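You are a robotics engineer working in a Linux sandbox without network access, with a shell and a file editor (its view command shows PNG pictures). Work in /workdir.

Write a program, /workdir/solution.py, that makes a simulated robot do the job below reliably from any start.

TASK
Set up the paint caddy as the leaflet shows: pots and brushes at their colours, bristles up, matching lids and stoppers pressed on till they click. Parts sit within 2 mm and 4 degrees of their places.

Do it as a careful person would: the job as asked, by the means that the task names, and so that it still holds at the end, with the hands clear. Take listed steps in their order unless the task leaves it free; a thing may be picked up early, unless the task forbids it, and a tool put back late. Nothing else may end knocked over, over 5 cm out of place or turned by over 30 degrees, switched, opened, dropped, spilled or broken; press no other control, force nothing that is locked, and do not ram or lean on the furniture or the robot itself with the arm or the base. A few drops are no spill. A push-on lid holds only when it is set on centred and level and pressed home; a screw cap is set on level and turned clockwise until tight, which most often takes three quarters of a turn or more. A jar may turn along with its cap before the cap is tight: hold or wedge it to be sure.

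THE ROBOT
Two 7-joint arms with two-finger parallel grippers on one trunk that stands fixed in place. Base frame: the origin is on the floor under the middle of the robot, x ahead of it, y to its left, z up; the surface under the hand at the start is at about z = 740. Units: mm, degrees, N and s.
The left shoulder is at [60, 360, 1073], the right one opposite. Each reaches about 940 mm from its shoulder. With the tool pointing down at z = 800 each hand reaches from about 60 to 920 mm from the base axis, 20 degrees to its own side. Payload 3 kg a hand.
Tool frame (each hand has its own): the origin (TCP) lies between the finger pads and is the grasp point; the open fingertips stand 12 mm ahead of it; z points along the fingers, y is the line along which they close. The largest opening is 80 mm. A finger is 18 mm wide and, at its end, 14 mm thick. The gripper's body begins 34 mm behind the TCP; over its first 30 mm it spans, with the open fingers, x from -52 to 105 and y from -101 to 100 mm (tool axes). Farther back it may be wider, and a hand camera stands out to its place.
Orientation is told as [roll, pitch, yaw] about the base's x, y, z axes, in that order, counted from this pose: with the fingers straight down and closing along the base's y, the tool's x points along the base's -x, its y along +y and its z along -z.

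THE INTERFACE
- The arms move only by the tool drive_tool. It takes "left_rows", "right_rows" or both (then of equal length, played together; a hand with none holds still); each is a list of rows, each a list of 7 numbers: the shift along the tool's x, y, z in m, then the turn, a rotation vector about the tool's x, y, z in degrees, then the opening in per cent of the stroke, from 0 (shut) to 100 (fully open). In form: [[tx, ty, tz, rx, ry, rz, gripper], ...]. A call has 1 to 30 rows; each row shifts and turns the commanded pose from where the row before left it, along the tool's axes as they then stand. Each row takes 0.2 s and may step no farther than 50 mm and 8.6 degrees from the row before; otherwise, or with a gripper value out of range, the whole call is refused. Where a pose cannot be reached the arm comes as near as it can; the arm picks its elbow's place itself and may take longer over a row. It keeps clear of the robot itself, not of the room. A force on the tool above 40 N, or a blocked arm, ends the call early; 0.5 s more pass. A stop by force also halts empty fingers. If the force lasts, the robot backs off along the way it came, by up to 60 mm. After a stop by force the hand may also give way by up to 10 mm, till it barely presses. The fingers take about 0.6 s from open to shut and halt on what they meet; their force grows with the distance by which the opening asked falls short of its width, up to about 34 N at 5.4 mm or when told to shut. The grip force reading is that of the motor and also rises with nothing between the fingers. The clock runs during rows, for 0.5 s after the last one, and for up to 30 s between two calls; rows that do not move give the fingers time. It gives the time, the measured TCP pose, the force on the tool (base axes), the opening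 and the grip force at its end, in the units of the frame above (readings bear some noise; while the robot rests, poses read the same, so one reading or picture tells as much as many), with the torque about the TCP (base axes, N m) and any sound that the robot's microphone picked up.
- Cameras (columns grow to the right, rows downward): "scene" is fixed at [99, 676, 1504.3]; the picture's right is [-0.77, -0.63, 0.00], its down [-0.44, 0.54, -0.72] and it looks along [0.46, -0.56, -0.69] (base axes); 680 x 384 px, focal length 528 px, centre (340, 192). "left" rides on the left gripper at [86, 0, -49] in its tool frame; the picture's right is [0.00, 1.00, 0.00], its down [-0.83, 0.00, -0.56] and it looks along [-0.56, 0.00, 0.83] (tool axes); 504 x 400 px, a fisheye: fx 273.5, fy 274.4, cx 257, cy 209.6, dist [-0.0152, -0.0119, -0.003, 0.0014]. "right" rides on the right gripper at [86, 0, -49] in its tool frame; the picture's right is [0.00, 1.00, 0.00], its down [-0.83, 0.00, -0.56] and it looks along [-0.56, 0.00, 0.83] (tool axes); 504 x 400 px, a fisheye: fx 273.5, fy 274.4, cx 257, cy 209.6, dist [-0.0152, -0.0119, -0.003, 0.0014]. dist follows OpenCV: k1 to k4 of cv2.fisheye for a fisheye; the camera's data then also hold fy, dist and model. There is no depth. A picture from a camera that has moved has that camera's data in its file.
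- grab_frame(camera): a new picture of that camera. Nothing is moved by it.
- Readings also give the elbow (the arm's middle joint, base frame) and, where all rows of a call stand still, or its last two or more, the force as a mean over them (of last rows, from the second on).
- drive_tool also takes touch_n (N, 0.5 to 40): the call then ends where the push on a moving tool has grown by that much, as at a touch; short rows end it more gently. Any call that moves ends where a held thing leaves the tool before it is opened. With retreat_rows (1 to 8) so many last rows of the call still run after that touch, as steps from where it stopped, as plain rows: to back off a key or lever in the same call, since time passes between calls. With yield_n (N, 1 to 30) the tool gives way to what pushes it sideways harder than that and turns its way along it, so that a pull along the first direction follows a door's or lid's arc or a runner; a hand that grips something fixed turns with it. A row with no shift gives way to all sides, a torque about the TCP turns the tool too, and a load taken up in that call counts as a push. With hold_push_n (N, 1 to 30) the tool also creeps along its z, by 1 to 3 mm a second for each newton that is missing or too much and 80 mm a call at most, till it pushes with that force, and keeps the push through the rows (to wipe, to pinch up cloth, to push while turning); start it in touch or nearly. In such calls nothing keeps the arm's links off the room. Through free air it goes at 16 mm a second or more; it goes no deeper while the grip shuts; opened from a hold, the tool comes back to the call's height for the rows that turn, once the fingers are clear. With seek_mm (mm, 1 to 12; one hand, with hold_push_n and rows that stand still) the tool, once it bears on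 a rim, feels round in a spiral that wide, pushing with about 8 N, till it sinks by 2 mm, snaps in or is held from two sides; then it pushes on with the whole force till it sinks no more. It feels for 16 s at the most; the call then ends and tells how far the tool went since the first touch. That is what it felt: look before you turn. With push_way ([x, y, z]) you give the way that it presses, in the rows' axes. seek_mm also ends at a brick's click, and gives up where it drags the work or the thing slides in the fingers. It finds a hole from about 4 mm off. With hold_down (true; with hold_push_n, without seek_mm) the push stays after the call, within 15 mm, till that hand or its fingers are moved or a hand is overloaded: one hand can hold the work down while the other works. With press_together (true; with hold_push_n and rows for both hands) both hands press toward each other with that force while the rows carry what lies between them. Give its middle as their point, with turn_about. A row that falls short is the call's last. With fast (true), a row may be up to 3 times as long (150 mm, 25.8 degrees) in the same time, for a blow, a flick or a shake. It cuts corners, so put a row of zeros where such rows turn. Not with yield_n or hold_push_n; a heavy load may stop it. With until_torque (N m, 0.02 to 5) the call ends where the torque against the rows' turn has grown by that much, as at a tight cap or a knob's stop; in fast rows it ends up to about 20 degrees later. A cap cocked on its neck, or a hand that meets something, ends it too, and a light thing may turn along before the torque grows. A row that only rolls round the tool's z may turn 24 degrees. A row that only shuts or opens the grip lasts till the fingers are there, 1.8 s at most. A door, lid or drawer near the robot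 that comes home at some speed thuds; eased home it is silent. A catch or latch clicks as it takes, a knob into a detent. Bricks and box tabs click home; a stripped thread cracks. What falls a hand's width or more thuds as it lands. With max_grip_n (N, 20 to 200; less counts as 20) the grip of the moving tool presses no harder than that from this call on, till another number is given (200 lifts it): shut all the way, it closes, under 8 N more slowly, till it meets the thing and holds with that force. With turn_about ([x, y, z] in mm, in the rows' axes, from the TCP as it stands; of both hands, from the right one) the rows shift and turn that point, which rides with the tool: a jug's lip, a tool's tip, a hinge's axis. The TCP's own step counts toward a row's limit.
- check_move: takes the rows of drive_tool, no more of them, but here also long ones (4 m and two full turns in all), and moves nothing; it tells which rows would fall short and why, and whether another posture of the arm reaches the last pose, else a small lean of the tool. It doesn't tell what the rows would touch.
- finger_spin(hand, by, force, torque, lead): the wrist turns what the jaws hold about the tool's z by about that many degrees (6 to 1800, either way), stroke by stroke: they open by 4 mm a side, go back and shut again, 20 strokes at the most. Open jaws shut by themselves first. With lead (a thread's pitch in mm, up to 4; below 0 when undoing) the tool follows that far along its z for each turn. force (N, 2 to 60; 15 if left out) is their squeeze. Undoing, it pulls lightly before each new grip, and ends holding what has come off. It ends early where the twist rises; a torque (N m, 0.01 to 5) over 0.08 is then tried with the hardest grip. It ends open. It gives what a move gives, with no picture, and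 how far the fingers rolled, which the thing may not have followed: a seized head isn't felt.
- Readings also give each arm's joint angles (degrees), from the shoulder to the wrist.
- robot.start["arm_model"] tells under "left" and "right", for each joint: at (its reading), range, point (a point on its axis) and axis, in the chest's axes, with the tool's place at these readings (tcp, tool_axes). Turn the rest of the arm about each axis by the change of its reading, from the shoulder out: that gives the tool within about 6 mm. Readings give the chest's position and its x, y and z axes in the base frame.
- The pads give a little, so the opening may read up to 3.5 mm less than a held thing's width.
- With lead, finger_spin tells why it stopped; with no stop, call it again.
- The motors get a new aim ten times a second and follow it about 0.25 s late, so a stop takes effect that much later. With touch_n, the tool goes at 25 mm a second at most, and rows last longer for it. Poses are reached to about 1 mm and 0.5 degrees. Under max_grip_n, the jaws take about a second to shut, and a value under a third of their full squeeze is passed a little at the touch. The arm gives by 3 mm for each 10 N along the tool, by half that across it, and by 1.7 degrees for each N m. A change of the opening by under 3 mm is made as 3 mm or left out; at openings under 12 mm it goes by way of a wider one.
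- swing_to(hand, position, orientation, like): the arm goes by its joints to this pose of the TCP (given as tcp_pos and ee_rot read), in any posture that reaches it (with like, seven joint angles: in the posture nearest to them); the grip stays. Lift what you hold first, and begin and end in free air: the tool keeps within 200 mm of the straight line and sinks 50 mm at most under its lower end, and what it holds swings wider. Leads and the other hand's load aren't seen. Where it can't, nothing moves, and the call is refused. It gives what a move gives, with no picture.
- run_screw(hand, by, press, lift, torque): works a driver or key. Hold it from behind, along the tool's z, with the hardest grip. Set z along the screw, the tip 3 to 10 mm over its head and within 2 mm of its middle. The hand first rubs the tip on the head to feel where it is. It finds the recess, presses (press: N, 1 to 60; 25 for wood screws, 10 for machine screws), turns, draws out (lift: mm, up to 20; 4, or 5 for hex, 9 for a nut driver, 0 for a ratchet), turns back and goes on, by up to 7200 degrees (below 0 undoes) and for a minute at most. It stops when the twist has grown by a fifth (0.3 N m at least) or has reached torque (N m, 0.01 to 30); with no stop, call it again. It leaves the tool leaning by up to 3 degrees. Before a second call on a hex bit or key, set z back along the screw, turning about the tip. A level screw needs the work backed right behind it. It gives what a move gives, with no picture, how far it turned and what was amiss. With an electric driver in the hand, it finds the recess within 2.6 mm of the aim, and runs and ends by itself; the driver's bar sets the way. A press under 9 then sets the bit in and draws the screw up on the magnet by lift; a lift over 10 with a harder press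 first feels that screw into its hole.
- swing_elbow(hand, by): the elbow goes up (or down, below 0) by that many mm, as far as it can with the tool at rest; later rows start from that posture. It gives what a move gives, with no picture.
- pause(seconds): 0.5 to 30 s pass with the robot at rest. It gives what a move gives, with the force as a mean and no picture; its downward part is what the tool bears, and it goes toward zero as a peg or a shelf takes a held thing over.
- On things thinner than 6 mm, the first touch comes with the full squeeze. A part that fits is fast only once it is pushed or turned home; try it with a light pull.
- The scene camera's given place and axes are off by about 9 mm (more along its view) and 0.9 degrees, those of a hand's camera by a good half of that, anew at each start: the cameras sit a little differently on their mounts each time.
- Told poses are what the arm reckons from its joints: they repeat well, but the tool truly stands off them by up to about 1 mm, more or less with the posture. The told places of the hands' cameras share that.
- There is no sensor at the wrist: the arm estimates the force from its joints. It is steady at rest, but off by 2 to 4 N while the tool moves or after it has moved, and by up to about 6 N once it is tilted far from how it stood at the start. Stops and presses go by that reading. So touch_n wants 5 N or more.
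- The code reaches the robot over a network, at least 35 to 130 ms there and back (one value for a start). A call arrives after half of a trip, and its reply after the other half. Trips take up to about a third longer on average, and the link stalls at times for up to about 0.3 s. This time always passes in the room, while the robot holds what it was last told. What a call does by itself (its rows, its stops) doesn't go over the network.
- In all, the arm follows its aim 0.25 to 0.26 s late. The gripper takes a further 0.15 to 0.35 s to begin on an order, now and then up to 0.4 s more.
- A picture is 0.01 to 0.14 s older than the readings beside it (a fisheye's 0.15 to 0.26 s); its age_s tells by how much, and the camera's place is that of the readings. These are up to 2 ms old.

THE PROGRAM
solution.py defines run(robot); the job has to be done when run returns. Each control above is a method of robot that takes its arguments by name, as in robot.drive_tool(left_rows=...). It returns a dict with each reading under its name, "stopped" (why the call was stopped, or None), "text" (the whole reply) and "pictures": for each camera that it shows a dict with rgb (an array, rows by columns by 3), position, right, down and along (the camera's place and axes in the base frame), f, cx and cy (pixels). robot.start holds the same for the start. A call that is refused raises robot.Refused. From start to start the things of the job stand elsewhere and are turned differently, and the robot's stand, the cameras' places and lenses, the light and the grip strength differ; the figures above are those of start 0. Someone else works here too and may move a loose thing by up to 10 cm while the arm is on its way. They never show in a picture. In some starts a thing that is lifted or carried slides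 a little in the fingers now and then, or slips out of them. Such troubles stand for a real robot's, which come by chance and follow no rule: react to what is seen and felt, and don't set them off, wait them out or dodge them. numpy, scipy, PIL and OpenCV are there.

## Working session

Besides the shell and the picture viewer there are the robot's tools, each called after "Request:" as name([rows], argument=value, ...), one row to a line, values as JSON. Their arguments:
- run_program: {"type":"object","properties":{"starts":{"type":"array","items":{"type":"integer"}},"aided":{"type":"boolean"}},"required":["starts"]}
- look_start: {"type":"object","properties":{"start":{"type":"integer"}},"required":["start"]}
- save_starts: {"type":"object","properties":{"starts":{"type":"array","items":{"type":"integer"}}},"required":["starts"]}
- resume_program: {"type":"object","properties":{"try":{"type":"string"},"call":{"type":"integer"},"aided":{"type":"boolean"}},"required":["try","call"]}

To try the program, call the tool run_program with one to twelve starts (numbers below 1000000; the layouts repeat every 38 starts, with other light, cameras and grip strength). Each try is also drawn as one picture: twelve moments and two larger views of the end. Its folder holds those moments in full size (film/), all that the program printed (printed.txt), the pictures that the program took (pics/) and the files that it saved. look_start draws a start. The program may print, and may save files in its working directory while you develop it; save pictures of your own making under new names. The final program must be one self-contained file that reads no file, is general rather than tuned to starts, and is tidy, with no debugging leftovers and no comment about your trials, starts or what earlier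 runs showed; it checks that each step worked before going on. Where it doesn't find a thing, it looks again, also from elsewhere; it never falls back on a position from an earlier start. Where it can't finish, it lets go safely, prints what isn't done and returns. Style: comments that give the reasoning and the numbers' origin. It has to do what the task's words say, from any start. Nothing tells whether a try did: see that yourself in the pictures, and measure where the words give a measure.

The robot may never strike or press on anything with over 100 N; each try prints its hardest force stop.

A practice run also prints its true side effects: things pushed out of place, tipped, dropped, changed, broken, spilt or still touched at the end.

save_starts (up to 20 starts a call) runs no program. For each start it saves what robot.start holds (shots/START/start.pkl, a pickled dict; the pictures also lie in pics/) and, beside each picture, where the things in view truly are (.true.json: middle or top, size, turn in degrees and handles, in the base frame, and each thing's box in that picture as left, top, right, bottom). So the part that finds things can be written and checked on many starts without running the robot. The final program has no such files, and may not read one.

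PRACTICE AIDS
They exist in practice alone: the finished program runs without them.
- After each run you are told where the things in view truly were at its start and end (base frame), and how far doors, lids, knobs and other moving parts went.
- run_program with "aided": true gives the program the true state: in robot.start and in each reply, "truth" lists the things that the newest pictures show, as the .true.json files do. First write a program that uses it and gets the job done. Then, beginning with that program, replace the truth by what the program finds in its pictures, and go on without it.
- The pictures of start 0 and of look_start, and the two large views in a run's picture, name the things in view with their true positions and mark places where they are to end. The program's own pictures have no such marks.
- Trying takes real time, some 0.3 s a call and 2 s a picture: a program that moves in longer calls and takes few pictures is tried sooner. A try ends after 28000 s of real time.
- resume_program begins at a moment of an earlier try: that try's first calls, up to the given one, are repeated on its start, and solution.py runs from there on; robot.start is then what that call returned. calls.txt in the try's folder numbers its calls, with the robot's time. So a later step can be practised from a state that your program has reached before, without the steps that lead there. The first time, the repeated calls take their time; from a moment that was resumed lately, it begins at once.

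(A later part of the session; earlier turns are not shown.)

```bash
cd /workdir && cat src/a_geometry.py src/c_arm.py
```

```text
"""Set up the paint caddy in the leaflet's order: pots, lids, stoppers, brushes.

Outline
  1. Find the caddy by its coloured rings and use it as a target to calibrate both hand cameras.
  2. Find each part by fitting its outline, and map the bare table and the leaflets' foot line.
  3. For each part: look again, grip it, pass it to the other hand if it has to be turned or is out of
     reach, measure how it sits in the fingers, feel it into its place, and check it there by sight.
Units are mm, N and radians unless a name says degrees; places are in the base frame.
"""
import contextlib
import copy
import functools
import itertools

import cv2
import numpy as np
from scipy.spatial.transform import Rotation

HANDS = ("left", "right")
OTHER = {"left": "right", "right": "left"}
SIDE = {"left": 1, "right": -1}
COLOURS = ("blue", "green", "yellow", "red")      # order of the rings along the caddy, as in the leaflet
KINDS = ("pot", "lid", "stopper", "brush")        # steps 2 to 5 of the leaflet
UP = np.array([0.0, 0.0, 1.0])
TABLE_Z = 740.0                                   # from the robot's description
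MAT_Z = TABLE_Z + 6.0                             # the work mat is 6 mm thick

# Parts as stacks of cones (radius below, radius above, from, to), the foot at 0; measured in side views.
PROFILES = {
    "pot": [(23.1, 23.95, 0, 1.5), (23.95, 25.7, 1.5, 58)],
    "lid": [(28.65, 28.35, 0, 14.2)],
    "stopper": [(8.7, 9.3, 0, 8), (13.2, 13.2, 8, 10.5), (7.15, 7.15, 10.5, 23)],
    "brush": [(4.3, 6.4, 0, 4), (6.4, 6.4, 4, 80), (6.4, 5.4, 80, 100), (5.6, 5.6, 100, 121), (6.2, 5.0, 121, 143)],
}
# The ways in which a part can rest, as degrees between its axis and the vertical; they follow from its shape.
RESTING = {"pot": (0, 88, 180), "lid": (0, 90), "stopper": (0, 114, 66, 180), "brush": (90,)}
HANDLE_CONES = 3            # only the brush's handle is coloured; ferrule and bristles follow
# The caddy's frame: origin in the middle of its top, y along the row of holes; measured in pictures.
CADDY_SIZE = (120.0, 310.0, 30.0)
HOLE_PITCH = 76.0
POT_HOLE = (-16.0, 25.1, 32.0)                    # x, radius of the hole, outer radius of its ring
BRUSH_HOLE = (42.1, 6.5, 13.4)
# Height of each part's foot over the caddy's top when it is home; felt by putting the parts in.
SEAT = {"pot": -22.0, "lid": 24.3, "stopper": 29.5, "brush": -26.5}
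GRAZING = np.radians(32)                          # seen flatter than this, the gloss hides the paint's colour
LEAFLET_SLOPE = np.radians(60)                    # the leaflets' easels, measured in a side view


class Trouble(Exception):
    """A step did not work; the caller looks again and tries anew."""


# ---------------------------------------------------------------------------------------------- geometry

def unit(v):
    return v / np.maximum(np.linalg.norm(v, axis=-1, keepdims=True), 1e-12)


def turn(rotvec):
    return Rotation.from_rotvec(rotvec).as_matrix()


def degrees_between(a, b):
    return np.degrees(np.arccos(np.clip(unit(a) @ unit(b), -1, 1)))


def swing(a, b):
    """Rotation vector of the least turn that takes direction a to direction b."""
    axis = np.cross(a, b)
    if np.linalg.norm(axis) < 1e-9 and a @ b < 0:
        axis = np.cross(a, [0.6, 0.8, 0.0] if abs(a[2]) > 0.5 else UP) * 1e-9
    return unit(axis * 1e6) * np.arctan2(np.linalg.norm(axis), a @ b)


class Pose:
    """A place p and three axes, the columns of R."""

    def __init__(self, p=(0, 0, 0), R=np.eye(3)):
        self.p, self.R = np.array(p, float), np.array(R, float)

    @staticmethod
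    def along(p, axis):
        return Pose(p, turn(swing(UP, unit(np.asarray(axis, float)))))

    @property
    def z(self):
        return self.R[:, 2]

    def __matmul__(self, other):
        return Pose(self.place(other.p), self.R @ other.R)

    def inverse(self):
        return Pose(-self.p @ self.R, self.R.T)

    def place(self, points):
        return np.asarray(points) @ self.R.T + self.p

    def local(self, points):
        return (np.asarray(points) - self.p) @ self.R

    def moved(self, shift):
        return Pose(self.p + shift, self.R)

    def nudged(self, shift, rotvec, pivot):
        R = turn(rotvec)
        return Pose(pivot + R @ (self.p - pivot) + shift, R @ self.R)

    def spun(self, angle):
        return Pose(self.p, self.R @ turn([0, 0, angle]))

    def degrees_to(self, other):
        return np.degrees(np.arccos(np.clip((np.trace(self.R.T @ other.R) - 1) / 2, -1, 1)))


def circle(radius, spacing):
    """Unit vectors round z, so many that they lie `spacing` apart at that radius."""
    a = np.linspace(0, 2 * np.pi, max(12, int(2 * np.pi * radius / spacing)), endpoint=False)
    return np.stack([np.cos(a), np.sin(a), 0 * a], 1)


class Turned:
    """A solid of revolution about its pose's z."""

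    def __init__(self, cones, pose, colour=None):
        self.cones, self.pose, self.colour = cones, pose, colour
        self.length = cones[-1][3]
        self.radius = max(max(c[:2]) for c in cones)
        self.extent = np.hypot(self.radius, self.length / 2)

    @property
    def middle(self):
        return self.pose.p + self.pose.z * self.length / 2

    def gap(self, points):
        """Distance of each point from the solid, below zero inside it."""
        q = self.pose.local(points)
        rho, h = np.hypot(q[..., 0], q[..., 1]), q[..., 2]
        best = np.inf
        for r0, r1, h0, h1 in self.cones:
            out, over = rho - np.interp(h, (h0, h1), (r0, r1)), np.maximum(h0 - h, h - h1)
            best = np.minimum(best, np.hypot(out.clip(0), over.clip(0)) + np.maximum(out, over).clip(None, 0))
        return best

    def depth(self, eye, rays, grow=0.0, cones=None):
        """Roughly how far each ray runs till it meets the solid; inf for a miss."""
        e, d = self.pose.local(eye), rays @ self.pose.R
        rise = np.where(np.abs(d[..., 2]) < 1e-9, 1e-9, d[..., 2])
        flat = np.maximum(d[..., 0] ** 2 + d[..., 1] ** 2, 1e-12)
        nearest = -(d[..., :2] @ e[:2]) / flat
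        miss2 = e[:2] @ e[:2] - flat * nearest ** 2
        best = np.full(rise.shape, np.inf)
        for r0, r1, h0, h1 in cones or self.cones:
            ta, tb = (h0 - grow - e[2]) / rise, (h1 + grow - e[2]) / rise
            t0, t1 = np.minimum(ta, tb), np.maximum(ta, tb)
            for t in (t0, t1, np.clip(nearest, t0, t1)):
                r = np.interp(e[2] + t * rise, (h0, h1), (r0, r1)) + grow
                hit = (miss2 + flat * (t - nearest) ** 2 < r * r) & (t > 0)
                entry = np.maximum(t0, nearest - np.sqrt(np.maximum(r * r - miss2, 0) / flat))
                best = np.where(hit, np.minimum(best, entry), best)
        return best

    def skin(self, spacing=5.0):
        rings = [circle(r, spacing) * r + h * UP for r0, r1, h0, h1 in self.cones
                 for r, h in np.linspace((r0, h0), (r1, h1), int((h1 - h0) / spacing) + 2)]
        return np.vstack(rings)


class Part(Turned):
    def __init__(self, kind, colour, pose=None):
        super().__init__(PROFILES[kind], pose, colour)
        self.kind = kind
        self.painted = self.cones[:HANDLE_CONES] if kind == "brush" else self.cones
        self.hold = None        # its pose in the tool frame while a hand holds it
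        self.placing = False    # held so that it can be put in
        self.home = False       # put in its place
        self.last_seen = None   # where to begin looking if it gets lost

    def __str__(self):
        return f"{self.colour} {self.kind}"

    def at(self, pose):
        return Part(self.kind, self.colour, pose)

    def outline(self, eye):
        """Points on the edge of the coloured silhouette, their outward normals, and the colour's index."""
        e = self.pose.local(eye)
        points, normals = [], []
        for cone in self.painted:
            r0, r1, h0, h1 = cone
            limit = r0 + (r1 - r0) / (h1 - h0) * (e[2] - h0)        # the cone's radius at the eye's height
            ring = circle(r1, 1.5)
            facing = ring @ e > limit
            P, T = [], []
            for r, h, cap_facing in ((r0, h0, e[2] < h0), (r1, h1, e[2] > h1)):
                rim = ring[facing != cap_facing]
                P.append(rim * r + h * UP)
                T.append(np.cross(UP, rim))
            if abs(limit) < np.hypot(*e[:2]) and h1 - h0 > 4:
                for sign in (1, -1):
                    a = np.arctan2(e[1], e[0]) + sign * np.arccos(limit / np.hypot(*e[:2]))
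                    out = np.array([np.cos(a), np.sin(a), 0])
                    line = np.linspace(out * r0 + h0 * UP, out * r1 + h1 * UP, int((h1 - h0) / 1.5) + 2)[1:-1]
                    P.append(line)
                    T.append(np.tile(line[-1] - line[0], (len(line), 1)))
            P, T = np.vstack(P), np.vstack(T)
            n = unit(np.cross(T, P - e))
            n *= np.sign(np.sum(n * (P - (h0 + h1) / 2 * UP), 1))[:, None]
            # Keep what has no more of the part just outside it.
            free = np.isinf(self.depth(eye, unit(P + 0.6 * n - e) @ self.pose.R.T))
            if self.kind == "brush":
                free &= np.abs(unit(P - e)[:, 2]) < np.cos(GRAZING)
            points.append(P[free])
            normals.append(n[free])
        points = np.vstack(points)
        return self.pose.place(points), np.vstack(normals) @ self.pose.R.T, \
            np.full(len(points), COLOURS.index(self.colour))


class Boxes:
    """A solid made of boxes, each (x0, x1, y0, y1, z0, z1) in its pose's frame."""
    colour = None

    def __init__(self, boxes, pose):
        boxes = np.array(boxes, float)
        self.low, self.high, self.pose = boxes[:, 0::2], boxes[:, 1::2], pose
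        self.extent = np.linalg.norm(self.high.max(0) - self.low.min(0)) / 2

    @property
    def middle(self):
        return self.pose.place((self.high.max(0) + self.low.min(0)) / 2)

    def gap(self, points):
        q = self.pose.local(points)[..., None, :]
        d = np.maximum(self.low - q, q - self.high)
        return (np.linalg.norm(d.clip(0), axis=-1) + d.max(-1).clip(None, 0)).min(-1)

    def depth(self, eye, rays, grow=0.0):
        e, d = self.pose.local(eye), rays @ self.pose.R
        d = np.where(np.abs(d) < 1e-9, 1e-9, d)
        best = np.full(d.shape[:-1], np.inf)
        for low, high in zip(self.low - grow, self.high + grow):
            ta, tb = (low - e) / d, (high - e) / d
            t0, t1 = np.minimum(ta, tb).max(-1), np.maximum(ta, tb).min(-1)
            best = np.where((t0 < t1) & (t0 > 0), np.minimum(best, t0), best)
        return best

    def skin(self, spacing):
        faces = []
        for low, high in zip(self.low, self.high):
            axes = [np.linspace(a, b, int(np.ceil((b - a) / spacing)) + 1) for a, b in zip(low, high)]
            grid = np.stack(np.meshgrid(*axes, indexing="ij"), -1).reshape(-1, 3)
            faces.append(grid[((grid == low) | (grid == high)).any(1)])
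        return np.vstack(faces)


class Caddy(Boxes):
    def __init__(self, pose):
        x, y, z = CADDY_SIZE
        super().__init__([(-x / 2, x / 2, -y / 2, y / 2, -z, 0)], pose)

    @staticmethod
    def hole(colour, spec):
        return np.array([spec[0], (COLOURS.index(colour) - 1.5) * HOLE_PITCH, 0.0])

    def seat(self, part):
        """The pose of that part when it is home."""
        spec = BRUSH_HOLE if part.kind == "brush" else POT_HOLE
        return self.pose @ Pose(self.hole(part.colour, spec) + SEAT[part.kind] * UP)

    def buries(self, points):
        """Whether any of these points lies well within the wood, rather than outside it or in a hole."""
        q = self.pose.local(points[self.gap(points) < -3])
        for colour, spec in itertools.product(COLOURS, (POT_HOLE, BRUSH_HOLE)):
            q = q[np.linalg.norm((q - self.hole(colour, spec))[:, :2], axis=1) > spec[1] + 4]
        return len(q) > 0

    def rings(self):
        return [Turned([(spec[2], spec[2], 0, 0.1)], self.pose @ Pose(self.hole(colour, spec)), colour)
                for colour in COLOURS for spec in (POT_HOLE, BRUSH_HOLE)]

    def outline(self, eye):
        """Both edges of each ring; the normals point away from the paint."""
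        points, normals, paints = [], [], []
        for colour, spec in itertools.product(COLOURS, (POT_HOLE, BRUSH_HOLE)):
            for radius, sign in ((spec[1], -1), (spec[2], 1)):
                out = circle(radius, 2.5)
                P = self.pose.place(self.hole(colour, spec) + radius * out)
                out = out @ self.pose.R.T
                n = unit(np.cross(np.cross(self.pose.z, out), P - eye))
                points.append(P)
                normals.append(n * sign * np.sign(np.sum(n * out, 1))[:, None])
                paints.append(np.full(len(P), COLOURS.index(colour)))
        steep = unit(eye - np.vstack(points)) @ self.pose.z > np.sin(GRAZING)
        return np.vstack(points)[steep], np.vstack(normals)[steep], np.concatenate(paints)[steep]


# The hand in its tool frame, from the robot's description and side views of it.
FINGERTIP = 12.0            # the fingertips stand this far ahead of the TCP
PAD_MIDDLE = 3.0            # the pads run from -5.5 to 12
HAND_BODY = [(-13, 13, -101, 101, -46, -34), (-22, 22, -102, 102, -100, -46), (-32, 32, -45, 45, -107, -52),
             (-52, -22, -18, 18, -87, -45)]
CAMERA_BODY = [(66, 90, -16, 16, -80, -50), (86, 108, -16, 16, -88, -44), (30, 70, -7, 7, -102, -68)]
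WRIST_BODY = [(-45, 45, -45, 45, -290, -107), (-75, 75, -75, 75, -145, -110)]
CAMERA_MOUNT = Pose((86, 0, -49), Rotation.from_matrix(
    np.array([[0, 1, 0], [-0.827, 0, -0.562], [-0.562, 0, 0.827]]).T).as_matrix())


def finger_boxes(opening):
    """Each finger: the pad with its steel, the slanting shank, and the root."""
    w = opening / 2
    spans = ((9, w, w + 15, -6, FINGERTIP), (9.5, w + 8, w + 22, -16, -6), (11, w + 10, w + 28, -34, -16))
    return [(-x, x, *sorted((s * y0, s * y1)), z0, z1) for x, y0, y1, z0, z1 in spans for s in (1, -1)]


# -------------------------------------------------------------------------------------------------- arms

DOWN = np.diag([-1.0, 1.0, -1.0])       # the tool's axes at roll = pitch = yaw = 0
FULL_OPENING = 80.0
ROW_DEGREES = 7.5                       # a row may turn 8.6 degrees
YAW_MIDDLE = np.radians(-65)            # the left wrist's range lies about this yaw; mirrored for the right
WRIST_BACK = 240.0                      # from the TCP to where the forearm meets the wrist
GIVE = 0.3                              # mm per N that the arm gives along the tool


def unpack(marks):
    """Places and axes from marks: (x, y, z, lean about x, lean about y, yaw), in which paths are straight."""
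    flat = marks.reshape(-1, 6)
    R = turn(flat[:, 3:] * (1, 1, 0)) @ turn(flat[:, 3:] * UP) @ DOWN
    return marks[..., :3], R.reshape(marks.shape[:-1] + (3, 3))


class Arm:
    """One arm: its kinematics, its camera and the calls that move it."""

    def __init__(self, robot, name, readings):
        self.robot, self.name, self.readings = robot, name, readings        # both arms share the readings
        self.camera = Camera(robot.start["pictures"][name])
        self.model = {k: np.array(v, float) for k, v in robot.start["arm_model"][name].items()}
        self.opening = FULL_OPENING
        self.load = None
        self.clicked = False                                                # a push fit was heard to snap home
        self.park = Pose((400, 570 * SIDE[name], 1000), DOWN)               # beside the work, out of its way
        self.rest = self.follow(self.joints[None], self.route([self.pose, self.park])[:, None])[0][0]

    @property
    def pose(self):
        rot = Rotation.from_euler("xyz", self.readings[self.name + "_ee_rot"], degrees=True)
        return Pose(self.readings[self.name + "_tcp_pos"], rot.as_matrix() @ DOWN)

    @property
    def joints(self):
        return np.array(self.readings[self.name + "_joint angles"], float)

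    @property
    def width(self):
        return self.readings[self.name + "_width"]

    @property
    def force(self):
        return np.array(self.readings[self.name + "_force"], float)

    def solids(self, pose=None):
        """Fingers, hand, camera and wrist, where they are or would be."""
        return [Boxes(boxes, pose or self.pose)
                for boxes in (finger_boxes(self.width), HAND_BODY, CAMERA_BODY, WRIST_BODY)]

    def forearm(self):
        elbow, wrist = np.array(self.readings[self.name + "_elbow"]), self.pose.place(-WRIST_BACK * UP)
        return Turned([(70, 70, 0, np.linalg.norm(wrist - elbow))], Pose.along(elbow, wrist - elbow))

    def mark(self, pose):
        lean = swing(-UP, pose.z)
        level = turn(-lean) @ pose.R @ DOWN
        middle = YAW_MIDDLE * SIDE[self.name]
        yaw = (np.arctan2(level[1, 0], level[0, 0]) - middle + np.pi) % (2 * np.pi) - np.pi + middle
        return np.r_[pose.p, lean[:2], yaw]

    def route(self, poses, step=40.0):
        """Marks one row apart through these poses, the first one included."""
        marks = [self.mark(pose) for pose in poses]
        out = [marks[0][None]]
        for a, b in zip(marks, marks[1:]):
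            n = max(np.linalg.norm(b[:3] - a[:3]) / step, np.degrees(np.linalg.norm(b[3:] - a[3:])) / ROW_DEGREES)
            out.append(np.linspace(a, b, max(int(np.ceil(n)), 1) + 1)[1:])
        return np.vstack(out)

    def follow(self, joints, marks):
        """Play routes (steps, routes, 6) with least joint motion, as the robot does.

        Returns the last joint angles and a strain for each route: 0 when easy, 1 close to a joint's limit
        or to a stretched elbow, inf when out of reach.
        """
        m = self.model
        chest, axes = np.array(self.readings["chest position"]), np.array(self.readings["chest axes"]).T
        low, high = m["range"].T.copy()
        low[3] = 27.0                                   # at this reading the elbow is fully stretched
        joints = np.array(joints, float)
        missed = np.zeros(len(joints), bool)
        for k, (p, R) in enumerate(zip(*unpack(np.concatenate([marks, marks[[-1] * 4]])))):
            A, t = np.tile(axes, (len(joints), 1, 1)), np.tile(chest, (len(joints), 1))
            ways, points = [], []
            for j in range(7):
                ways.append(A @ m["axis"][j])
                points.append(A @ m["point"][j] + t)
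                A = A @ turn(np.radians(joints[:, j:j + 1] - m["at"][j]) * m["axis"][j])
                t = points[-1] - A @ m["point"][j]
            tcp, ways = A @ m["tcp"] + t, np.stack(ways, 1)
            # A radian counts as 300 mm.
            J = np.concatenate([np.cross(ways, tcp[:, None] - np.stack(points, 1)), 300 * ways], -1)
            twist = Rotation.from_matrix(R @ (A @ m["tool_axes"].T).transpose(0, 2, 1)).as_rotvec()
            error = np.hstack([p - tcp, 300 * twist])
            step = J @ np.linalg.solve(J.transpose(0, 2, 1) @ J + 150 * np.eye(6), error[..., None])
            joints = np.clip(joints + np.degrees(step[..., 0]).clip(-25, 25), low, high)
            missed |= np.linalg.norm(error, axis=1) > (150 if k < len(marks) + 3 else 3)
        margin = np.minimum(joints - low, high - joints)
        strain = (((32 - margin).clip(0) / 22) ** 2).sum(1)
        return joints, np.where(missed | (margin.min(1) < 10), np.inf, strain)

    def strain(self, poses):
        """The strain of reaching each pose from the parking place."""
        marks = np.array([self.mark(pose) for pose in poses])
        strain = self.follow(np.tile(self.rest, (len(marks), 1)), np.linspace(self.mark(self.park), marks, 16))[1]
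        near_seam = np.abs(marks[:, 5] - YAW_MIDDLE * SIDE[self.name]) > np.radians(160)
        return np.where(near_seam, np.inf, strain)

    def rows(self, poses, step, most=None):
        """Rows count from the measured pose, so each call also takes out what the last one fell short by."""
        marks = self.route([self.pose] + list(poses), step)
        if most and len(marks) > most + 1:
            marks = marks[np.linspace(0, len(marks) - 1, most + 1).round().astype(int)]
        p, R = unpack(marks)
        shifts = np.einsum("nji,nj->ni", R[:-1], np.diff(p, axis=0)) / 1000
        turns = Rotation.from_matrix(R[:-1].transpose(0, 2, 1) @ R[1:]).as_rotvec(degrees=True)
        return [row + self.still()[0][6:] for row in np.hstack([shifts, turns]).tolist()]

    def still(self, count=1):
        return [[0.0] * 6 + [float(100 * self.opening / FULL_OPENING)]] * count

    def drive(self, rows, **options):
        """Play rows; returns why they were stopped, or None."""
        stopped = None
        while rows and not stopped:
            reply = self.robot.drive_tool(**{self.name + "_rows": rows[:30]}, **options)
            self.readings.update(reply)
            stopped, rows = reply["stopped"], rows[30:]
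            self.clicked |= "snap" in str(reply.get("heard"))
        if self.load:
            self.load.pose = self.pose @ self.load.hold
        return stopped

    def reaches(self, poses):
        reply = self.robot.check_move(**{self.name + "_rows": self.rows(poses, 40.0, most=30)})
        return "fall short" not in reply["text"]

    def move(self, *poses, step=40.0):
        """Through free air; two still rows let the arm come to rest, as a fisheye's picture is 0.26 s old."""
        stopped = self.drive(self.rows(poses, step) + self.still(2))
        if stopped:
            raise Trouble(f"the {self.name} arm was stopped: {stopped}")
        if np.linalg.norm(self.pose.p - poses[-1].p) > 25:
            raise Trouble(f"the {self.name} arm fell short")

    def feel(self, shift, force=8.0, step=5.0):
        """Shift slowly, without a turn, till the push has grown by `force`; returns as drive does."""
        return self.drive(self.rows([self.pose.moved(shift)], step), touch_n=force)

    def seek(self, way, force):
        """Let the robot feel for the hole that the held part has just missed, and push it in along `way`."""
        return self.drive(self.still(10), hold_push_n=force, seek_mm=4.0, push_way=(way @ self.pose.R).tolist())

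    def grip(self, opening):
        self.opening = min(opening, FULL_OPENING)
        self.drive(self.still())

    def reset_posture(self):
        """Long runs of rows let the elbow wander; from the parking place it can swing back."""
        if np.abs(self.joints - self.rest).max() > 25 or np.linalg.norm(self.pose.p - self.park.p) > 30:
            self.readings.update(self.robot.swing_to(
                hand=self.name, position=self.park.p.tolist(), orientation=[0, 0, 0], like=self.rest.tolist()))
```

```bash
cd /workdir && cat src/b_vision.py src/d_scene.py
```

```text
# ------------------------------------------------------------------------------------------------ vision

def sample(image, uv):
    uv = np.asarray(uv, np.float32)
    flat = uv.reshape(-1, 2)
    rows = -(-len(flat) // 1000)                    # cv2.remap wants a map of modest width
    grid = np.resize(flat, (rows, 1000, 2))
    out = cv2.remap(image, grid, None, cv2.INTER_LINEAR, borderMode=cv2.BORDER_CONSTANT)
    return out.reshape(rows * 1000, -1)[:len(flat)].reshape(uv.shape[:-1] + image.shape[2:])


class Camera:
    """A hand's fisheye camera: its mount, colour balance and the ray of each pixel."""

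    def __init__(self, picture):
        self.mount = CAMERA_MOUNT
        self.focal = np.array([picture["f"], picture["fy"]])
        self.centre = np.array([picture["cx"], picture["cy"]])
        self.dist = np.array(picture["dist"])
        rows, columns = picture["rgb"].shape[:2]
        d = (np.stack(np.meshgrid(np.arange(columns), np.arange(rows)), -1) - self.centre) / self.focal
        angles = np.linspace(0, 1.4, 500)
        theta = np.interp(np.linalg.norm(d, axis=-1), self.bent(angles), angles)[..., None]
        self.rays = np.concatenate([unit(d) * np.sin(theta), np.cos(theta)], -1)
        # The lens leaves the corners black, and the picture's border is no edge of a thing.
        lit = (picture["rgb"].max(-1) > 12) | (theta[..., 0] < 0.85)
        self.usable = cv2.erode(np.pad(lit, 1).astype(np.uint8), np.ones((11, 11)))[1:-1, 1:-1].astype(np.float32)
        self.balance = self.white_balance(picture["rgb"])

    def bent(self, theta):
        return theta * (1 + sum(k * theta ** (2 * i + 2) for i, k in enumerate(self.dist)))

    @staticmethod
    def white_balance(rgb):
        """Gains that give the lit table its mean colour over many cameras (red and blue 0.81 of green)."""
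        r, g, b = np.moveaxis(cv2.blur(rgb.astype(np.float32), (5, 5)), -1, 0)
        table = (g > 40) & (r > 0.6 * g) & (r < 0.93 * g) & (b > 0.6 * g) & (b < 0.95 * g)
        if table.mean() < 0.03:
            return np.ones(3, np.float32)
        table &= g >= np.median(g[table])
        return np.float32([0.81 / np.median(r[table] / g[table]), 1, 0.81 / np.median(b[table] / g[table])])


class View:
    """One picture, with the hand's pose at that time and what may hide things: the robot and what it carries."""

    def __init__(self, camera, rgb, tool, robot_solids, carried=()):
        self.camera, self.tool, self.robot_solids, self.carried = camera, tool, robot_solids, list(carried)
        self.rgb = cv2.GaussianBlur(rgb.astype(np.float32) * camera.balance, (0, 0), 0.7)
        r, g, b = np.moveaxis(cv2.GaussianBlur(self.rgb, (0, 0), 0.7), -1, 0)
        # How much each pixel looks like each paint: about 0.6 on the paint, 0.3 under glare, and 0 on the
        # grey mat, the pale green table and the wood. The 10 keeps the grain of dark pixels down.
        self.paint = [np.clip(x, 0, 0.6).astype(np.float32) for x in (
            np.minimum(b - r, 3 * (b - g)) / (b + 10) - 0.15,
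            1.4 * (np.minimum(g - r, 2 * (g - b)) / (g + 10) - 0.26),
            1.4 * (g - b - np.maximum(1.3 * (r - g), 3 * (g - r))) / (r + 10),
            (r - g - np.abs(g - b)) / (r + 10))]

    @property
    def eye(self):
        return self.tool @ self.camera.mount

    def unladen(self):
        """The same view for looking at the carried part itself, which must not count as hiding things."""
        view = copy.copy(self)
        view.carried = []
        return view

    def pixels(self, points):
        q = self.eye.local(points)
        theta = np.arctan2(np.linalg.norm(q[..., :2], axis=-1), q[..., 2]).clip(0, 1.4)
        return unit(q[..., :2]) * self.camera.bent(theta)[..., None] * self.camera.focal + self.camera.centre

    def sees(self, points, solids=()):
        """Which points lie in the picture with neither the robot nor one of these solids before them."""
        eye = self.eye.p
        rays, far = unit(points - eye), np.linalg.norm(points - eye, axis=-1)
        seen = sample(self.camera.usable, self.pixels(points)) > 0.9
        # A finger hides even what lies just before it, as its dark pad gives no clean edge.
        hiding = [(s, 1.5, 3.0) for s in self.robot_solids]
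        hiding += [(s, 1.0 if s.colour else 0.0, -2.0) for s in self.carried + list(solids)]
        for solid, grow, slack in hiding:
            way = solid.middle - eye
            near = seen & (way @ way - (rays @ way).clip(0) ** 2 < (solid.extent + 3) ** 2)
            if near.any():
                seen[near] = solid.depth(eye, rays[near], grow) > far[near] + slack
        return seen

    def patches(self, colour, known):
        """For each patch of that paint that no known solid accounts for, the rays to its pixels."""
        rays = self.camera.rays @ self.eye.R.T
        mask = (self.paint[COLOURS.index(colour)] > 0.2) & (self.camera.usable > 0) & (rays[..., 2] < -0.3)
        for solid in known + self.carried:
            mask[mask] = np.isinf(solid.depth(self.eye.p, rays[mask], 3.0))
        count, labels, stats, _ = cv2.connectedComponentsWithStats(
            cv2.morphologyEx(mask.astype(np.uint8), cv2.MORPH_OPEN, np.ones((3, 3))))
        return [rays[labels == i] for i in range(1, count) if stats[i, cv2.CC_STAT_AREA] >= 40]

    def edges(self, points, normals, paints, span):
        """How far along each normal (mm) the paint ends, whether it was found, and the pixels per mm."""
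        start = self.pixels(points)
        way = self.pixels(points + normals) - start
        scale = np.linalg.norm(way, axis=1)
        reach = np.maximum(span * scale, 1.5)
        half = int(min(reach.max(), 40) * 2) + 8
        steps = np.arange(-half, half + 1) * 0.5
        uv = start[:, None] + steps[:, None] * unit(way)[:, None]
        like = np.zeros(uv.shape[:2], np.float32)
        for k in np.unique(paints):
            like[paints == k] = sample(self.paint[k], uv[paints == k])
        means = cv2.blur(like, (5, 1))
        drop = np.roll(means, 4, 1) - np.roll(means, -4, 1)
        allowed = (np.abs(steps) <= reach[:, None]) & (np.abs(steps) <= (half - 8) * 0.5)
        at = np.where(allowed, drop * (1 - 0.3 * np.abs(steps) / reach[:, None]), -1).argmax(1)
        row = np.arange(len(at))[:, None]
        # The ratio above leans toward the darker side of an edge, so the plain colour step places it.
        window = at[:, None] + np.arange(-7, 8)
        rgb = sample(self.rgb, uv[row, window])
        contrast = rgb[:, :3].mean(1) - rgb[:, -3:].mean(1)
        slope = np.einsum("nsc,nc->ns", rgb[:, :-2] - rgb[:, 2:], unit(contrast))
        weight = (slope - 0.4 * slope.max(1, keepdims=True)).clip(0) + 1e-9
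        found = (weight * steps[window[:, 1:-1]]).sum(1) / weight.sum(1)
        good = (drop[row[:, 0], at] > 0.09) & (np.linalg.norm(contrast, axis=1) > 8)
        return found / scale, good, scale


def fit(thing, views, others, spans, spread, frame=None, calibrate=False):
    """Move `thing` till its outline lies on the edges in the views; returns the share of it that does.

    spans: how far (mm) edges are sought, round by round. spread: how far off the first guess may be, three
    shifts (mm) and three turns (degrees) in `frame`, or else in base axes about the thing's middle.
    With `calibrate` the cameras' mounts are fitted too.
    """
    cameras = list({id(v.camera): v.camera for v in views}.values()) if calibrate else []
    # Each of several views may be off by itself, as the told tool pose is: 0.3 mm and 0.06 degrees.
    wobble = [0.3] * 3 + [np.radians(0.06)] * 3 if len(views) > 1 else [1e-3] * 3 + [1e-6] * 3
    sigma = np.r_[spread[:3], np.radians(spread[3:]), ([8] * 3 + [0.02] * 3) * len(cameras), wobble * len(views)]
    first_view = 6 + 6 * len(cameras)
    total = np.zeros(len(sigma))
    agree = 0.0
    for span in spans:
        pivot, axes = (frame.p, frame.R) if frame else (thing.middle, np.eye(3))
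        blocks, offsets, expected = [], [], 0
        for i, view in enumerate(views):
            eye = view.eye
            P, n, paints = thing.outline(eye.p)
            keep = view.sees(P, others) if len(P) else np.zeros(0, bool)
            for other in others + view.carried:         # next to something of its own colour the paint has no edge
                if other.colour:
                    alike = keep & (paints == COLOURS.index(other.colour))
                    keep[alike] = np.isinf(other.depth(eye.p, unit(P[alike] - eye.p), 2.0))
            if not keep.any():
                continue
            expected += keep.sum()
            offset, good, scale = view.edges(P[keep], n[keep], paints[keep], span)
            P, n, offset, scale = P[keep][good], n[keep][good], offset[good], scale[good]
            J = np.zeros((len(P), len(sigma)))
            J[:, :6] = np.hstack([n @ axes, np.cross(P - pivot, n) @ axes])
            of_camera = -np.hstack([n @ eye.R, np.cross(P - eye.p, n) @ eye.R])
            J[:, first_view + 6 * i:first_view + 6 * i + 6] = of_camera
            if calibrate:
                k = 6 + 6 * cameras.index(view.camera)
                J[:, k:k + 6] = of_camera
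            blocks.append(J * scale[:, None])
            offsets.append(offset * scale)
        if sum(map(len, offsets)) < 12:
            return 0.0
        J, offset = np.vstack(blocks) * sigma, np.concatenate(offsets)          # in pixels
        step = np.zeros(len(sigma))
        for width in np.geomspace(max(np.percentile(np.abs(offset), 75), 0.7), 0.7, 8):
            # Neighbouring points err alike, so each counts as if its error were a whole pixel.
            w = 1 / (1 + ((offset - J @ step) / width) ** 2) ** 2 * (0.7 / width) ** 2
            step = np.linalg.solve((J.T * w) @ J + np.eye(len(sigma)), (J.T * w) @ offset - total)
        agree = np.sum(np.abs(offset - J @ step) < 1.0) / max(expected, 40)    # a few points can agree by chance
        total[:first_view] += step[:first_view]
        step *= sigma
        thing.pose = thing.pose.nudged(axes @ step[:3], axes @ step[3:6], pivot)
        for k, camera in enumerate(cameras, 1):
            camera.mount = camera.mount @ Pose(step[6 * k:6 * k + 3], turn(step[6 * k + 3:6 * k + 6]))
    return agree


def plan_grid(cell):
    """Points (x, y, 0) that cover all of the table within the arms' reach."""
    x, y = np.meshgrid(np.arange(200, 1050, cell), np.arange(-750, 850, cell), indexing="ij")
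    return np.stack([x, y, 0 * x], -1).astype(float)


def search_caddy(view, top_z):
    """The best match (score, pose) of the eight rings in a view, with the caddy's top at about top_z."""
    cell = 3.0
    grid = plan_grid(cell)
    uv = view.pixels(grid + top_z * UP)
    seen = sample(view.camera.usable, uv)
    rho = np.hypot(*np.mgrid[-15:16, -15:16]) * cell
    maps = []
    for (k, colour), spec in itertools.product(enumerate(COLOURS), (POT_HOLE, BRUSH_HOLE)):
        ring, around = (rho > spec[1]) & (rho < spec[2]), (rho > spec[2] + 3) & (rho < spec[2] + 10)
        kernel = (ring / ring.sum() - around / around.sum()).astype(np.float32)
        response = cv2.filter2D(sample(view.paint[k], uv).clip(0, 0.3) / 0.3 * seen, -1, kernel)
        maps.append((Caddy.hole(colour, spec), cv2.dilate(response, np.ones((3, 3))) * 0.7 + response * 0.3))
    best = (-np.inf, None)
    for yaw in np.radians(np.arange(0, 360, 2.5)):
        R = turn(yaw * UP)
        score = sum(np.roll(m, -np.rint((R @ hole)[:2] / cell).astype(int), (0, 1)) for hole, m in maps) / len(maps)
        at = np.unravel_index(score.argmax(), score.shape)
        if score[at] > best[0]:
            best = (score[at], Pose(grid[at] + top_z * UP, R))
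    return best


def search_leaflets(views, nearest):
    """The x of the leaflets' foot: the sloping plane on which their print looks alike in most views."""
    y, up = np.meshgrid(np.arange(-400, 600, 4.0), np.arange(20, 160, 4.0))
    plane = np.stack([up * np.cos(LEAFLET_SLOPE), y, TABLE_Z + up * np.sin(LEAFLET_SLOPE)], -1)
    greys = [np.log(view.rgb.mean(-1) + 20) for view in views]
    feet, scores = np.arange(nearest, 1100, 6.0), []
    for foot in feet:
        prints = []
        for view, grey in zip(views, greys):
            uv = view.pixels(plane + (foot, 0, 0))
            flat = sample(grey, uv)
            detail = np.tanh(10 * (cv2.GaussianBlur(flat, (0, 0), 0.8) - cv2.GaussianBlur(flat, (0, 0), 3)))
            prints.append(detail * cv2.erode(sample(view.camera.usable, uv), np.ones((9, 9))))
        prints = np.array(prints)
        scores.append(np.sum(prints.sum(0) ** 2) / np.sum(prints ** 2))
    return feet[np.argmax(scores)]


def shadow(eye, rays):
    """The convex outline that these rays draw on the mat's plane, and its area."""
    hull = cv2.convexHull((eye + rays * (MAT_Z - eye[2]) / rays[:, 2:])[:, :2].astype(np.float32))
    return hull, cv2.contourArea(hull)


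def guesses(part, view, rays, supports):
    """Poses in which the part, resting on one of the supports, would make this patch: (overlap, pose)."""
    eye = view.eye.p
    patch, area = shadow(eye, rays)
    middle = np.append(cv2.minAreaRect(patch)[0], MAT_Z)
    skin = Turned(part.painted, Pose()).skin(10.0)
    centre = part.painted[-1][3] / 2 * UP
    found = []
    for tilt, support in itertools.product(np.radians(RESTING[part.kind]), supports):
        best = (0.0, None)
        for yaw in np.radians(np.arange(0, 360, 3 if part.kind == "brush" else 20)) if 0 < tilt < np.pi else [0]:
            R = turn(yaw * UP) @ turn([0, tilt, 0])
            points = (skin - centre) @ R.T
            at = eye + (middle - eye) * (support - points[:, 2].min() - eye[2]) / (MAT_Z - eye[2])
            hull, size = shadow(eye, points + at - eye)
            if not 0.35 < area / size < 2.2:
                break
            common = cv2.intersectConvexConvex(hull, patch)[0]
            best = max(best, (common / (area + size - common), Pose(at - R @ centre, R)), key=lambda b: b[0])
        if best[0] > 0.4:
            found.append(best)
    return found


def slide_along(brush, views, others):
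    """Shift a brush along its axis onto the painted stretch; its few end edges could not draw a fit so far."""
    length = brush.painted[-1][3]
    heights = np.arange(-30.0, length + 30)
    line = brush.pose.place(heights[:, None] * UP)
    votes = np.zeros(len(line))
    for view in views:
        fair = view.sees(line, others) & (np.abs(unit(line - view.eye.p) @ brush.pose.z) < np.cos(GRAZING))
        votes += fair * (sample(view.paint[COLOURS.index(brush.colour)], view.pixels(line)).clip(0, 0.3) - 0.15)
    shifts = np.arange(-24.0, 25)
    scores = [votes[(heights > s) & (heights < s + length)].sum() - 0.02 * abs(s) for s in shifts]
    brush.pose = brush.pose.moved(shifts[np.argmax(scores)] * brush.pose.z)


def bristle_contrast(brush, views, others):
    """How much more tan than its surroundings the place of the bristles is, over the views that show it."""
    line = brush.pose.p + np.linspace(125, 137, 5)[:, None] * brush.pose.z
    values = [0.0]
    for view in views:
        if view.sees(line, others).all():
            aside = 11 * unit(np.cross(brush.pose.z, line[0] - view.eye.p))
            r, _, b = np.moveaxis(sample(view.rgb, view.pixels(np.array([line, line + aside, line - aside]))), -1, 0)
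            tan = ((r - b) / (r + 10)).mean(1)
            values.append(tan[0] - tan[1:].mean())
    return np.mean(values)


# ------------------------------------------------------------------------------------------------- scene

ROOM_CAP = 40.0             # more room than this makes no difference
GOOD_FIT = 0.5              # right poses have 0.7 or more of their outline on edges, wrong ones under 0.4
# The rack under a brush, in the brush's frame with x up: its floor and two notched rails; measured in pictures.
RACK = [(-18.5, -14, -25, 25, 27.5, 89.5), (-18.5, 0.5, -25, 25, 27.5, 37.5), (-18.5, 0.5, -25, 25, 79.5, 89.5)]


def x_up(pose):
    """The same pose of a turned part, rolled so that its x is as upright as can be."""
    return pose.spun(np.arctan2(pose.R[2, 1], pose.R[2, 0]))


class Scene:
    """What is known of the table and of the things on it. A part whose pose is None has to be sought."""
    CELL = 5.0

    def __init__(self):
        self.caddy = None
        self.parts = [Part(kind, colour) for kind in KINDS for colour in COLOURS]
        self.rack = []
        self.leaflet_x = np.inf
        self.grid = plan_grid(self.CELL) + TABLE_Z * UP
        self.bare = np.zeros(self.grid.shape[:2], bool)

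    def part(self, kind, colour):
        return self.parts[KINDS.index(kind) * len(COLOURS) + COLOURS.index(colour)]

    def solids(self, *skip):
        """The caddy and the parts that rest somewhere."""
        things = [self.caddy] + [part for part in self.parts if not part.hold]
        return [thing for thing in things if thing and thing.pose and thing not in skip]

    def map_table(self, views):
        """Mark where the views show the bare, pale green table."""
        seen, green = np.zeros((2,) + self.bare.shape)
        for view in views:
            near = np.linalg.norm(self.grid - view.eye.p, axis=-1) < 480
            near[near] = view.sees(self.grid[near], self.solids())
            r, g, b = sample(view.rgb, view.pixels(self.grid[near])).T
            seen[near] += 1
            green[near] += (r > 0.62 * g) & (r < 0.92 * g) & (b > 0.62 * g) & (b < 0.93 * g)
        bare = cv2.medianBlur((green > 0.5 * seen).astype(np.uint8), 5)
        self.bare = np.where(seen > 0, bare > 0, self.bare)

    def floor(self, points):
        """The mat's height, or the table's where it is bare for 10 mm round."""
        # Spots under 35 mm wide are parts or their shadows, not the mat.
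        bare = cv2.morphologyEx(self.bare.astype(np.uint8), cv2.MORPH_CLOSE, np.ones((7, 7)))
        clear = cv2.erode(bare, np.ones((5, 5))).astype(np.float32)
        return MAT_Z - (MAT_Z - TABLE_Z) * sample(clear, ((points - self.grid[0, 0]) / self.CELL)[..., 1::-1])

    def room(self, points, margins, solids):
        """The least room in each set of points (sets, n, 3) beyond the margin that each point asks for."""
        x, _, z = np.moveaxis(points, -1, 0)
        # The floor is known better than the things, so the fingertips may come four times closer to it.
        room = np.minimum(4 * (z - self.floor(points) - 2 * margins), ROOM_CAP)
        leaflet = (self.leaflet_x - x) * np.sin(LEAFLET_SLOPE) + (z - TABLE_Z) * np.cos(LEAFLET_SLOPE)
        room = np.minimum(room, leaflet - 4 - margins)
        margins = np.broadcast_to(margins, room.shape)
        squares = np.sum(points ** 2, -1)
        for solid in solids:
            middle = solid.middle
            near = squares - 2 * points @ middle < (solid.extent + ROOM_CAP) ** 2 - middle @ middle
            room[near] = np.minimum(room[near], solid.gap(points[near]) - margins[near])
        return room.min(-1)

    def free_spot(self, part):
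        """A bare piece of table for this part that both hands reach, as far from other things as need be."""
        room = cv2.distanceTransform(np.pad(self.bare, 1).astype(np.uint8), cv2.DIST_L2, 5)[1:-1, 1:-1] * self.CELL
        room = room - part.length / 2 * (part.kind == "brush") - part.radius
        for solid in self.solids(part) + self.rack:
            room = np.minimum(room, solid.gap(self.grid + 10 * UP) - part.extent - 25)
        cost = np.linalg.norm(self.grid[..., :2] - (470, 0), axis=-1) + 4 * (35 - room).clip(0)
        cost[room < 8] = np.inf
        at = np.unravel_index(cost.argmin(), cost.shape)
        return self.grid[at] if cost[at] < 400 else None

    def set_caddy(self, pose):
        self.caddy.pose = pose
        for part in self.parts:
            if part.home:
                part.pose = self.caddy.seat(part)

    def is_gone(self, thing, views):
        """Whether near views that should show the thing's paint show none."""
        painted = []
        for view in views:
            P, n, paints = thing.outline(view.eye.p)
            if not len(P):
                continue
            P = P - 2.5 * n
            seen = view.sees(P, self.solids(thing)) & (np.linalg.norm(P - view.eye.p, axis=1) < 330)
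            for k in np.unique(paints[seen]):
                painted.extend(sample(view.paint[k], view.pixels(P[seen & (paints == k)])) > 0.1)
        return len(painted) > 40 and np.mean(painted) < 0.45

    def refit(self, part, views):
        """Fit a resting part from a rough pose in the nearest views; returns how well it fits."""
        others = self.solids(part)
        probe = part.pose.place([(0, 0, 0), (0, 0, part.painted[-1][3])])
        views = sorted((v for v in views if v.sees(probe, others).any()),
                       key=lambda v: np.linalg.norm(v.eye.p - part.middle))[:5]
        if len(views) < 2:
            return 0.0
        agree = fit(part, views, others, [8, 5, 3], [8, 8, 4, 7, 7, 7])
        if agree < 0.2:
            return 0.0
        if part.kind == "brush":
            slide_along(part, views, others)
            fit(part, views, others, [5, 3], [4, 4, 4, 3, 3, 3])
        tilt = 7.0
        if degrees_between(part.pose.z, UP) < 3.5:              # within the fit's error of standing level
            part.pose, tilt = part.pose.nudged(0, swing(part.pose.z, UP), part.middle), 0.01
        agree = fit(part, views, others, [2, 1.2], [3, 3, 3, tilt, tilt, 5])
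        # The wood is yellowish in the shade, so the caddy's own edges could pass for a yellow part's.
        skin = part.pose.place(part.skin())
        supported = TABLE_Z - 5 < skin[:, 2].min() < MAT_Z + 24 or self.caddy.gap(part.middle) < 90
        return agree if supported and not self.caddy.buries(skin) else 0.0

    def reorient(self, part, views):
        """A squat part has much the same outline whichever way it points, so try its axis all round."""
        middle, others = part.middle, self.solids(part)
        best = (self.refit(part, views) + 0.03, part.pose)
        part.pose = None
        for tilt, count in ((0, 1), (35, 5), (70, 9), (110, 9), (145, 5), (180, 1)):
            for yaw in np.radians(np.arange(count) * 360 / count):
                axis = turn(yaw * UP) @ turn([0, np.radians(tilt), 0]) @ UP
                trial = part.at(Pose.along(middle - axis * part.length / 2, axis))
                if fit(trial, views, others, [5, 4, 3], [4, 4, 4, 20, 20, 20]) > best[0] - 0.25:
                    best = max(best, (self.refit(trial, views), trial.pose), key=lambda b: b[0])
        part.pose = best[1]

    def measure(self, part, views):
        """Bring the part and its neighbours up to date from near views; the newest view has to agree."""
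        if self.refit(part, views) < GOOD_FIT:
            self.search(part, views)
        if part.pose and part.kind == "stopper":
            self.reorient(part, views)
        if part.pose and not self.confirms(part, views[-1]):
            part.pose = None
        self.notice_changes(views[-2:], but=part)

    def confirms(self, thing, view):
        """Whether this view by itself shows the thing where it is believed to be."""
        return fit(copy.copy(thing), [view], self.solids(thing), [1.5], [0.5] * 6) > 0.35

    def search(self, part, views):
        """Look for a part among the patches of its colour that nothing else accounts for."""
        part.pose = None
        known = [s for s in self.solids() + self.caddy.rings() if s.colour == part.colour]
        top = self.caddy.pose.p[2]
        candidates = []
        for view in views:
            for rays in view.patches(part.colour, known):
                supports = [MAT_Z - 2] + [MAT_Z + 12] * (part.kind == "brush")
                if np.isfinite(self.caddy.depth(view.eye.p, rays.mean(0))):
                    supports += [top] + [top + SEAT[part.kind] + 5] * (part.kind != "brush")
                candidates += guesses(part, view, rays, supports)
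        best, tried = (GOOD_FIT, None), []
        for _, pose in sorted(candidates, key=lambda c: -c[0] - 0.1 * (c[1].z[2] > 0.9)):
            trial = part.at(pose)
            if trial.middle[0] > self.leaflet_x or any(
                    np.linalg.norm(trial.middle - t.middle) < 7 and degrees_between(pose.z, t.pose.z) < 20
                    for t in tried):
                continue
            tried.append(part.at(pose))
            agree = self.refit(trial, views) + 0.05 * (trial.pose.z[2] > 0.9)
            if agree > best[0]:
                best = (agree, trial.pose)
            if best[0] > 0.85 or len(tried) > 14:
                break
        part.pose = best[1]
        if part.pose and part.kind == "brush":
            self.orient_brush(part, views)
        return part.pose is not None

    def orient_brush(self, brush, views):
        """The handle looks alike both ways round; the bristles tell which end is which."""
        flipped = brush.at(brush.pose @ Pose(brush.painted[-1][3] * UP, DOWN))
        others = self.solids(brush)
        if bristle_contrast(flipped, views, others) > bristle_contrast(brush, views, others):
            brush.pose = flipped.pose
        on_rack = abs(brush.middle[2] - MAT_Z - 18.5) < 4 and abs(brush.pose.z[2]) < 0.1
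        if on_rack and all(np.linalg.norm(piece.pose.p - brush.pose.p) > 20 for piece in self.rack):
            self.rack.append(Boxes(RACK, x_up(brush.pose)))

    def notice_changes(self, views, but=None):
        """Loose parts may be moved at any time: seek those that are gone, or still missing, in these views."""
        for part in self.parts:
            if part is not but and not part.home and not part.hold and (not part.pose or self.is_gone(part, views)):
                self.search(part, views)

    def confirm_hold(self, part, tool, views):
        """Whether a held part sits as believed, which is known to about 0.7 mm; takes over the small correction."""
        seen, views = part.at(part.pose), [view.unladen() for view in views]
        agree = fit(seen, views, self.solids(), [3, 1.5, 1], [0.7, 0.4, 0.7, 0.5, 1.5, 0.5], tool)
        if agree < 0.6 or np.linalg.norm(seen.middle - part.middle) > 2 or seen.pose.degrees_to(part.pose) > 2:
            return False
        part.pose, part.hold = seen.pose, tool.inverse() @ seen.pose
        return True

    def refit_hold(self, part, tool, views):
        """Fit a held part that may have slid down or been pushed up; it stays in the plane between the jaws."""
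        best, views = (0.4, None), [view.unladen() for view in views]
        for slid in (0, 8, -8, 16):
            seen = part.at(part.pose.moved(-slid * UP))
            if part.kind == "brush":
                slide_along(seen, views, self.solids())
            agree = fit(seen, views, self.solids(), [7, 4, 2, 1], [2, 0.5, 3, 0.7, 4, 0.7], tool)
            best = max(best, (agree - 0.1 * (slid != 0), seen.pose), key=lambda b: b[0])
            if agree > 0.7:
                break
        if best[1]:
            part.pose, part.hold = best[1], tool.inverse() @ best[1]
        return bool(best[1])

    def track_caddy(self, views):
        """Follow the small shifts that pushing parts in gives the caddy; returns how well it fits."""
        seen = Caddy(self.caddy.pose)
        agree = fit(seen, views, self.solids(self.caddy), [6, 4, 2, 1], [4, 4, 0.01, 0.01, 0.01, 1.5], seen.pose)
        if agree > 0.35:
            self.set_caddy(seen.pose)
        return agree

    def seen_at_seat(self, part, views):
        """The part as the views show it near its place; None if they show too little of it to tell."""
        seat = self.caddy.seat(part)
        seen = part.at(seat)
        others = self.solids(part) + [ring for ring in self.caddy.rings() if ring.colour == part.colour]
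        # A brush's foot is caught in its hole, and the rest of it can only lean.
        spread, frame = ([0.5, 0.5, 2, 3, 3, 0.01], seat) if part.kind == "brush" else ([2, 2, 2, 2, 2, 0.01], None)
        return seen if fit(seen, views, others, [5, 3, 2, 1], spread, frame) >= 0.4 else None

    def is_amiss(self, part, views):
        """Whether the views show that the part is not in its place; the limits allow for the fit's own error."""
        if self.is_gone(part, views):
            return True
        seen = self.seen_at_seat(part, views)
        return bool(seen) and (np.linalg.norm(seen.pose.p - part.pose.p) > 3.5
                               or degrees_between(seen.pose.z, part.pose.z) > 5)

    def leaning(self, views):
        """The brushes whose middle stands off its place by nearly the 2 mm allowed, and the way of each."""
        ways = {}
        for brush in self.parts:
            seen = brush.kind == "brush" and brush.home and self.seen_at_seat(brush, views)
            if seen and np.linalg.norm((seen.middle - brush.middle)[:2]) > 1.7:
                ways[brush] = seen.pose.z
        return ways
```

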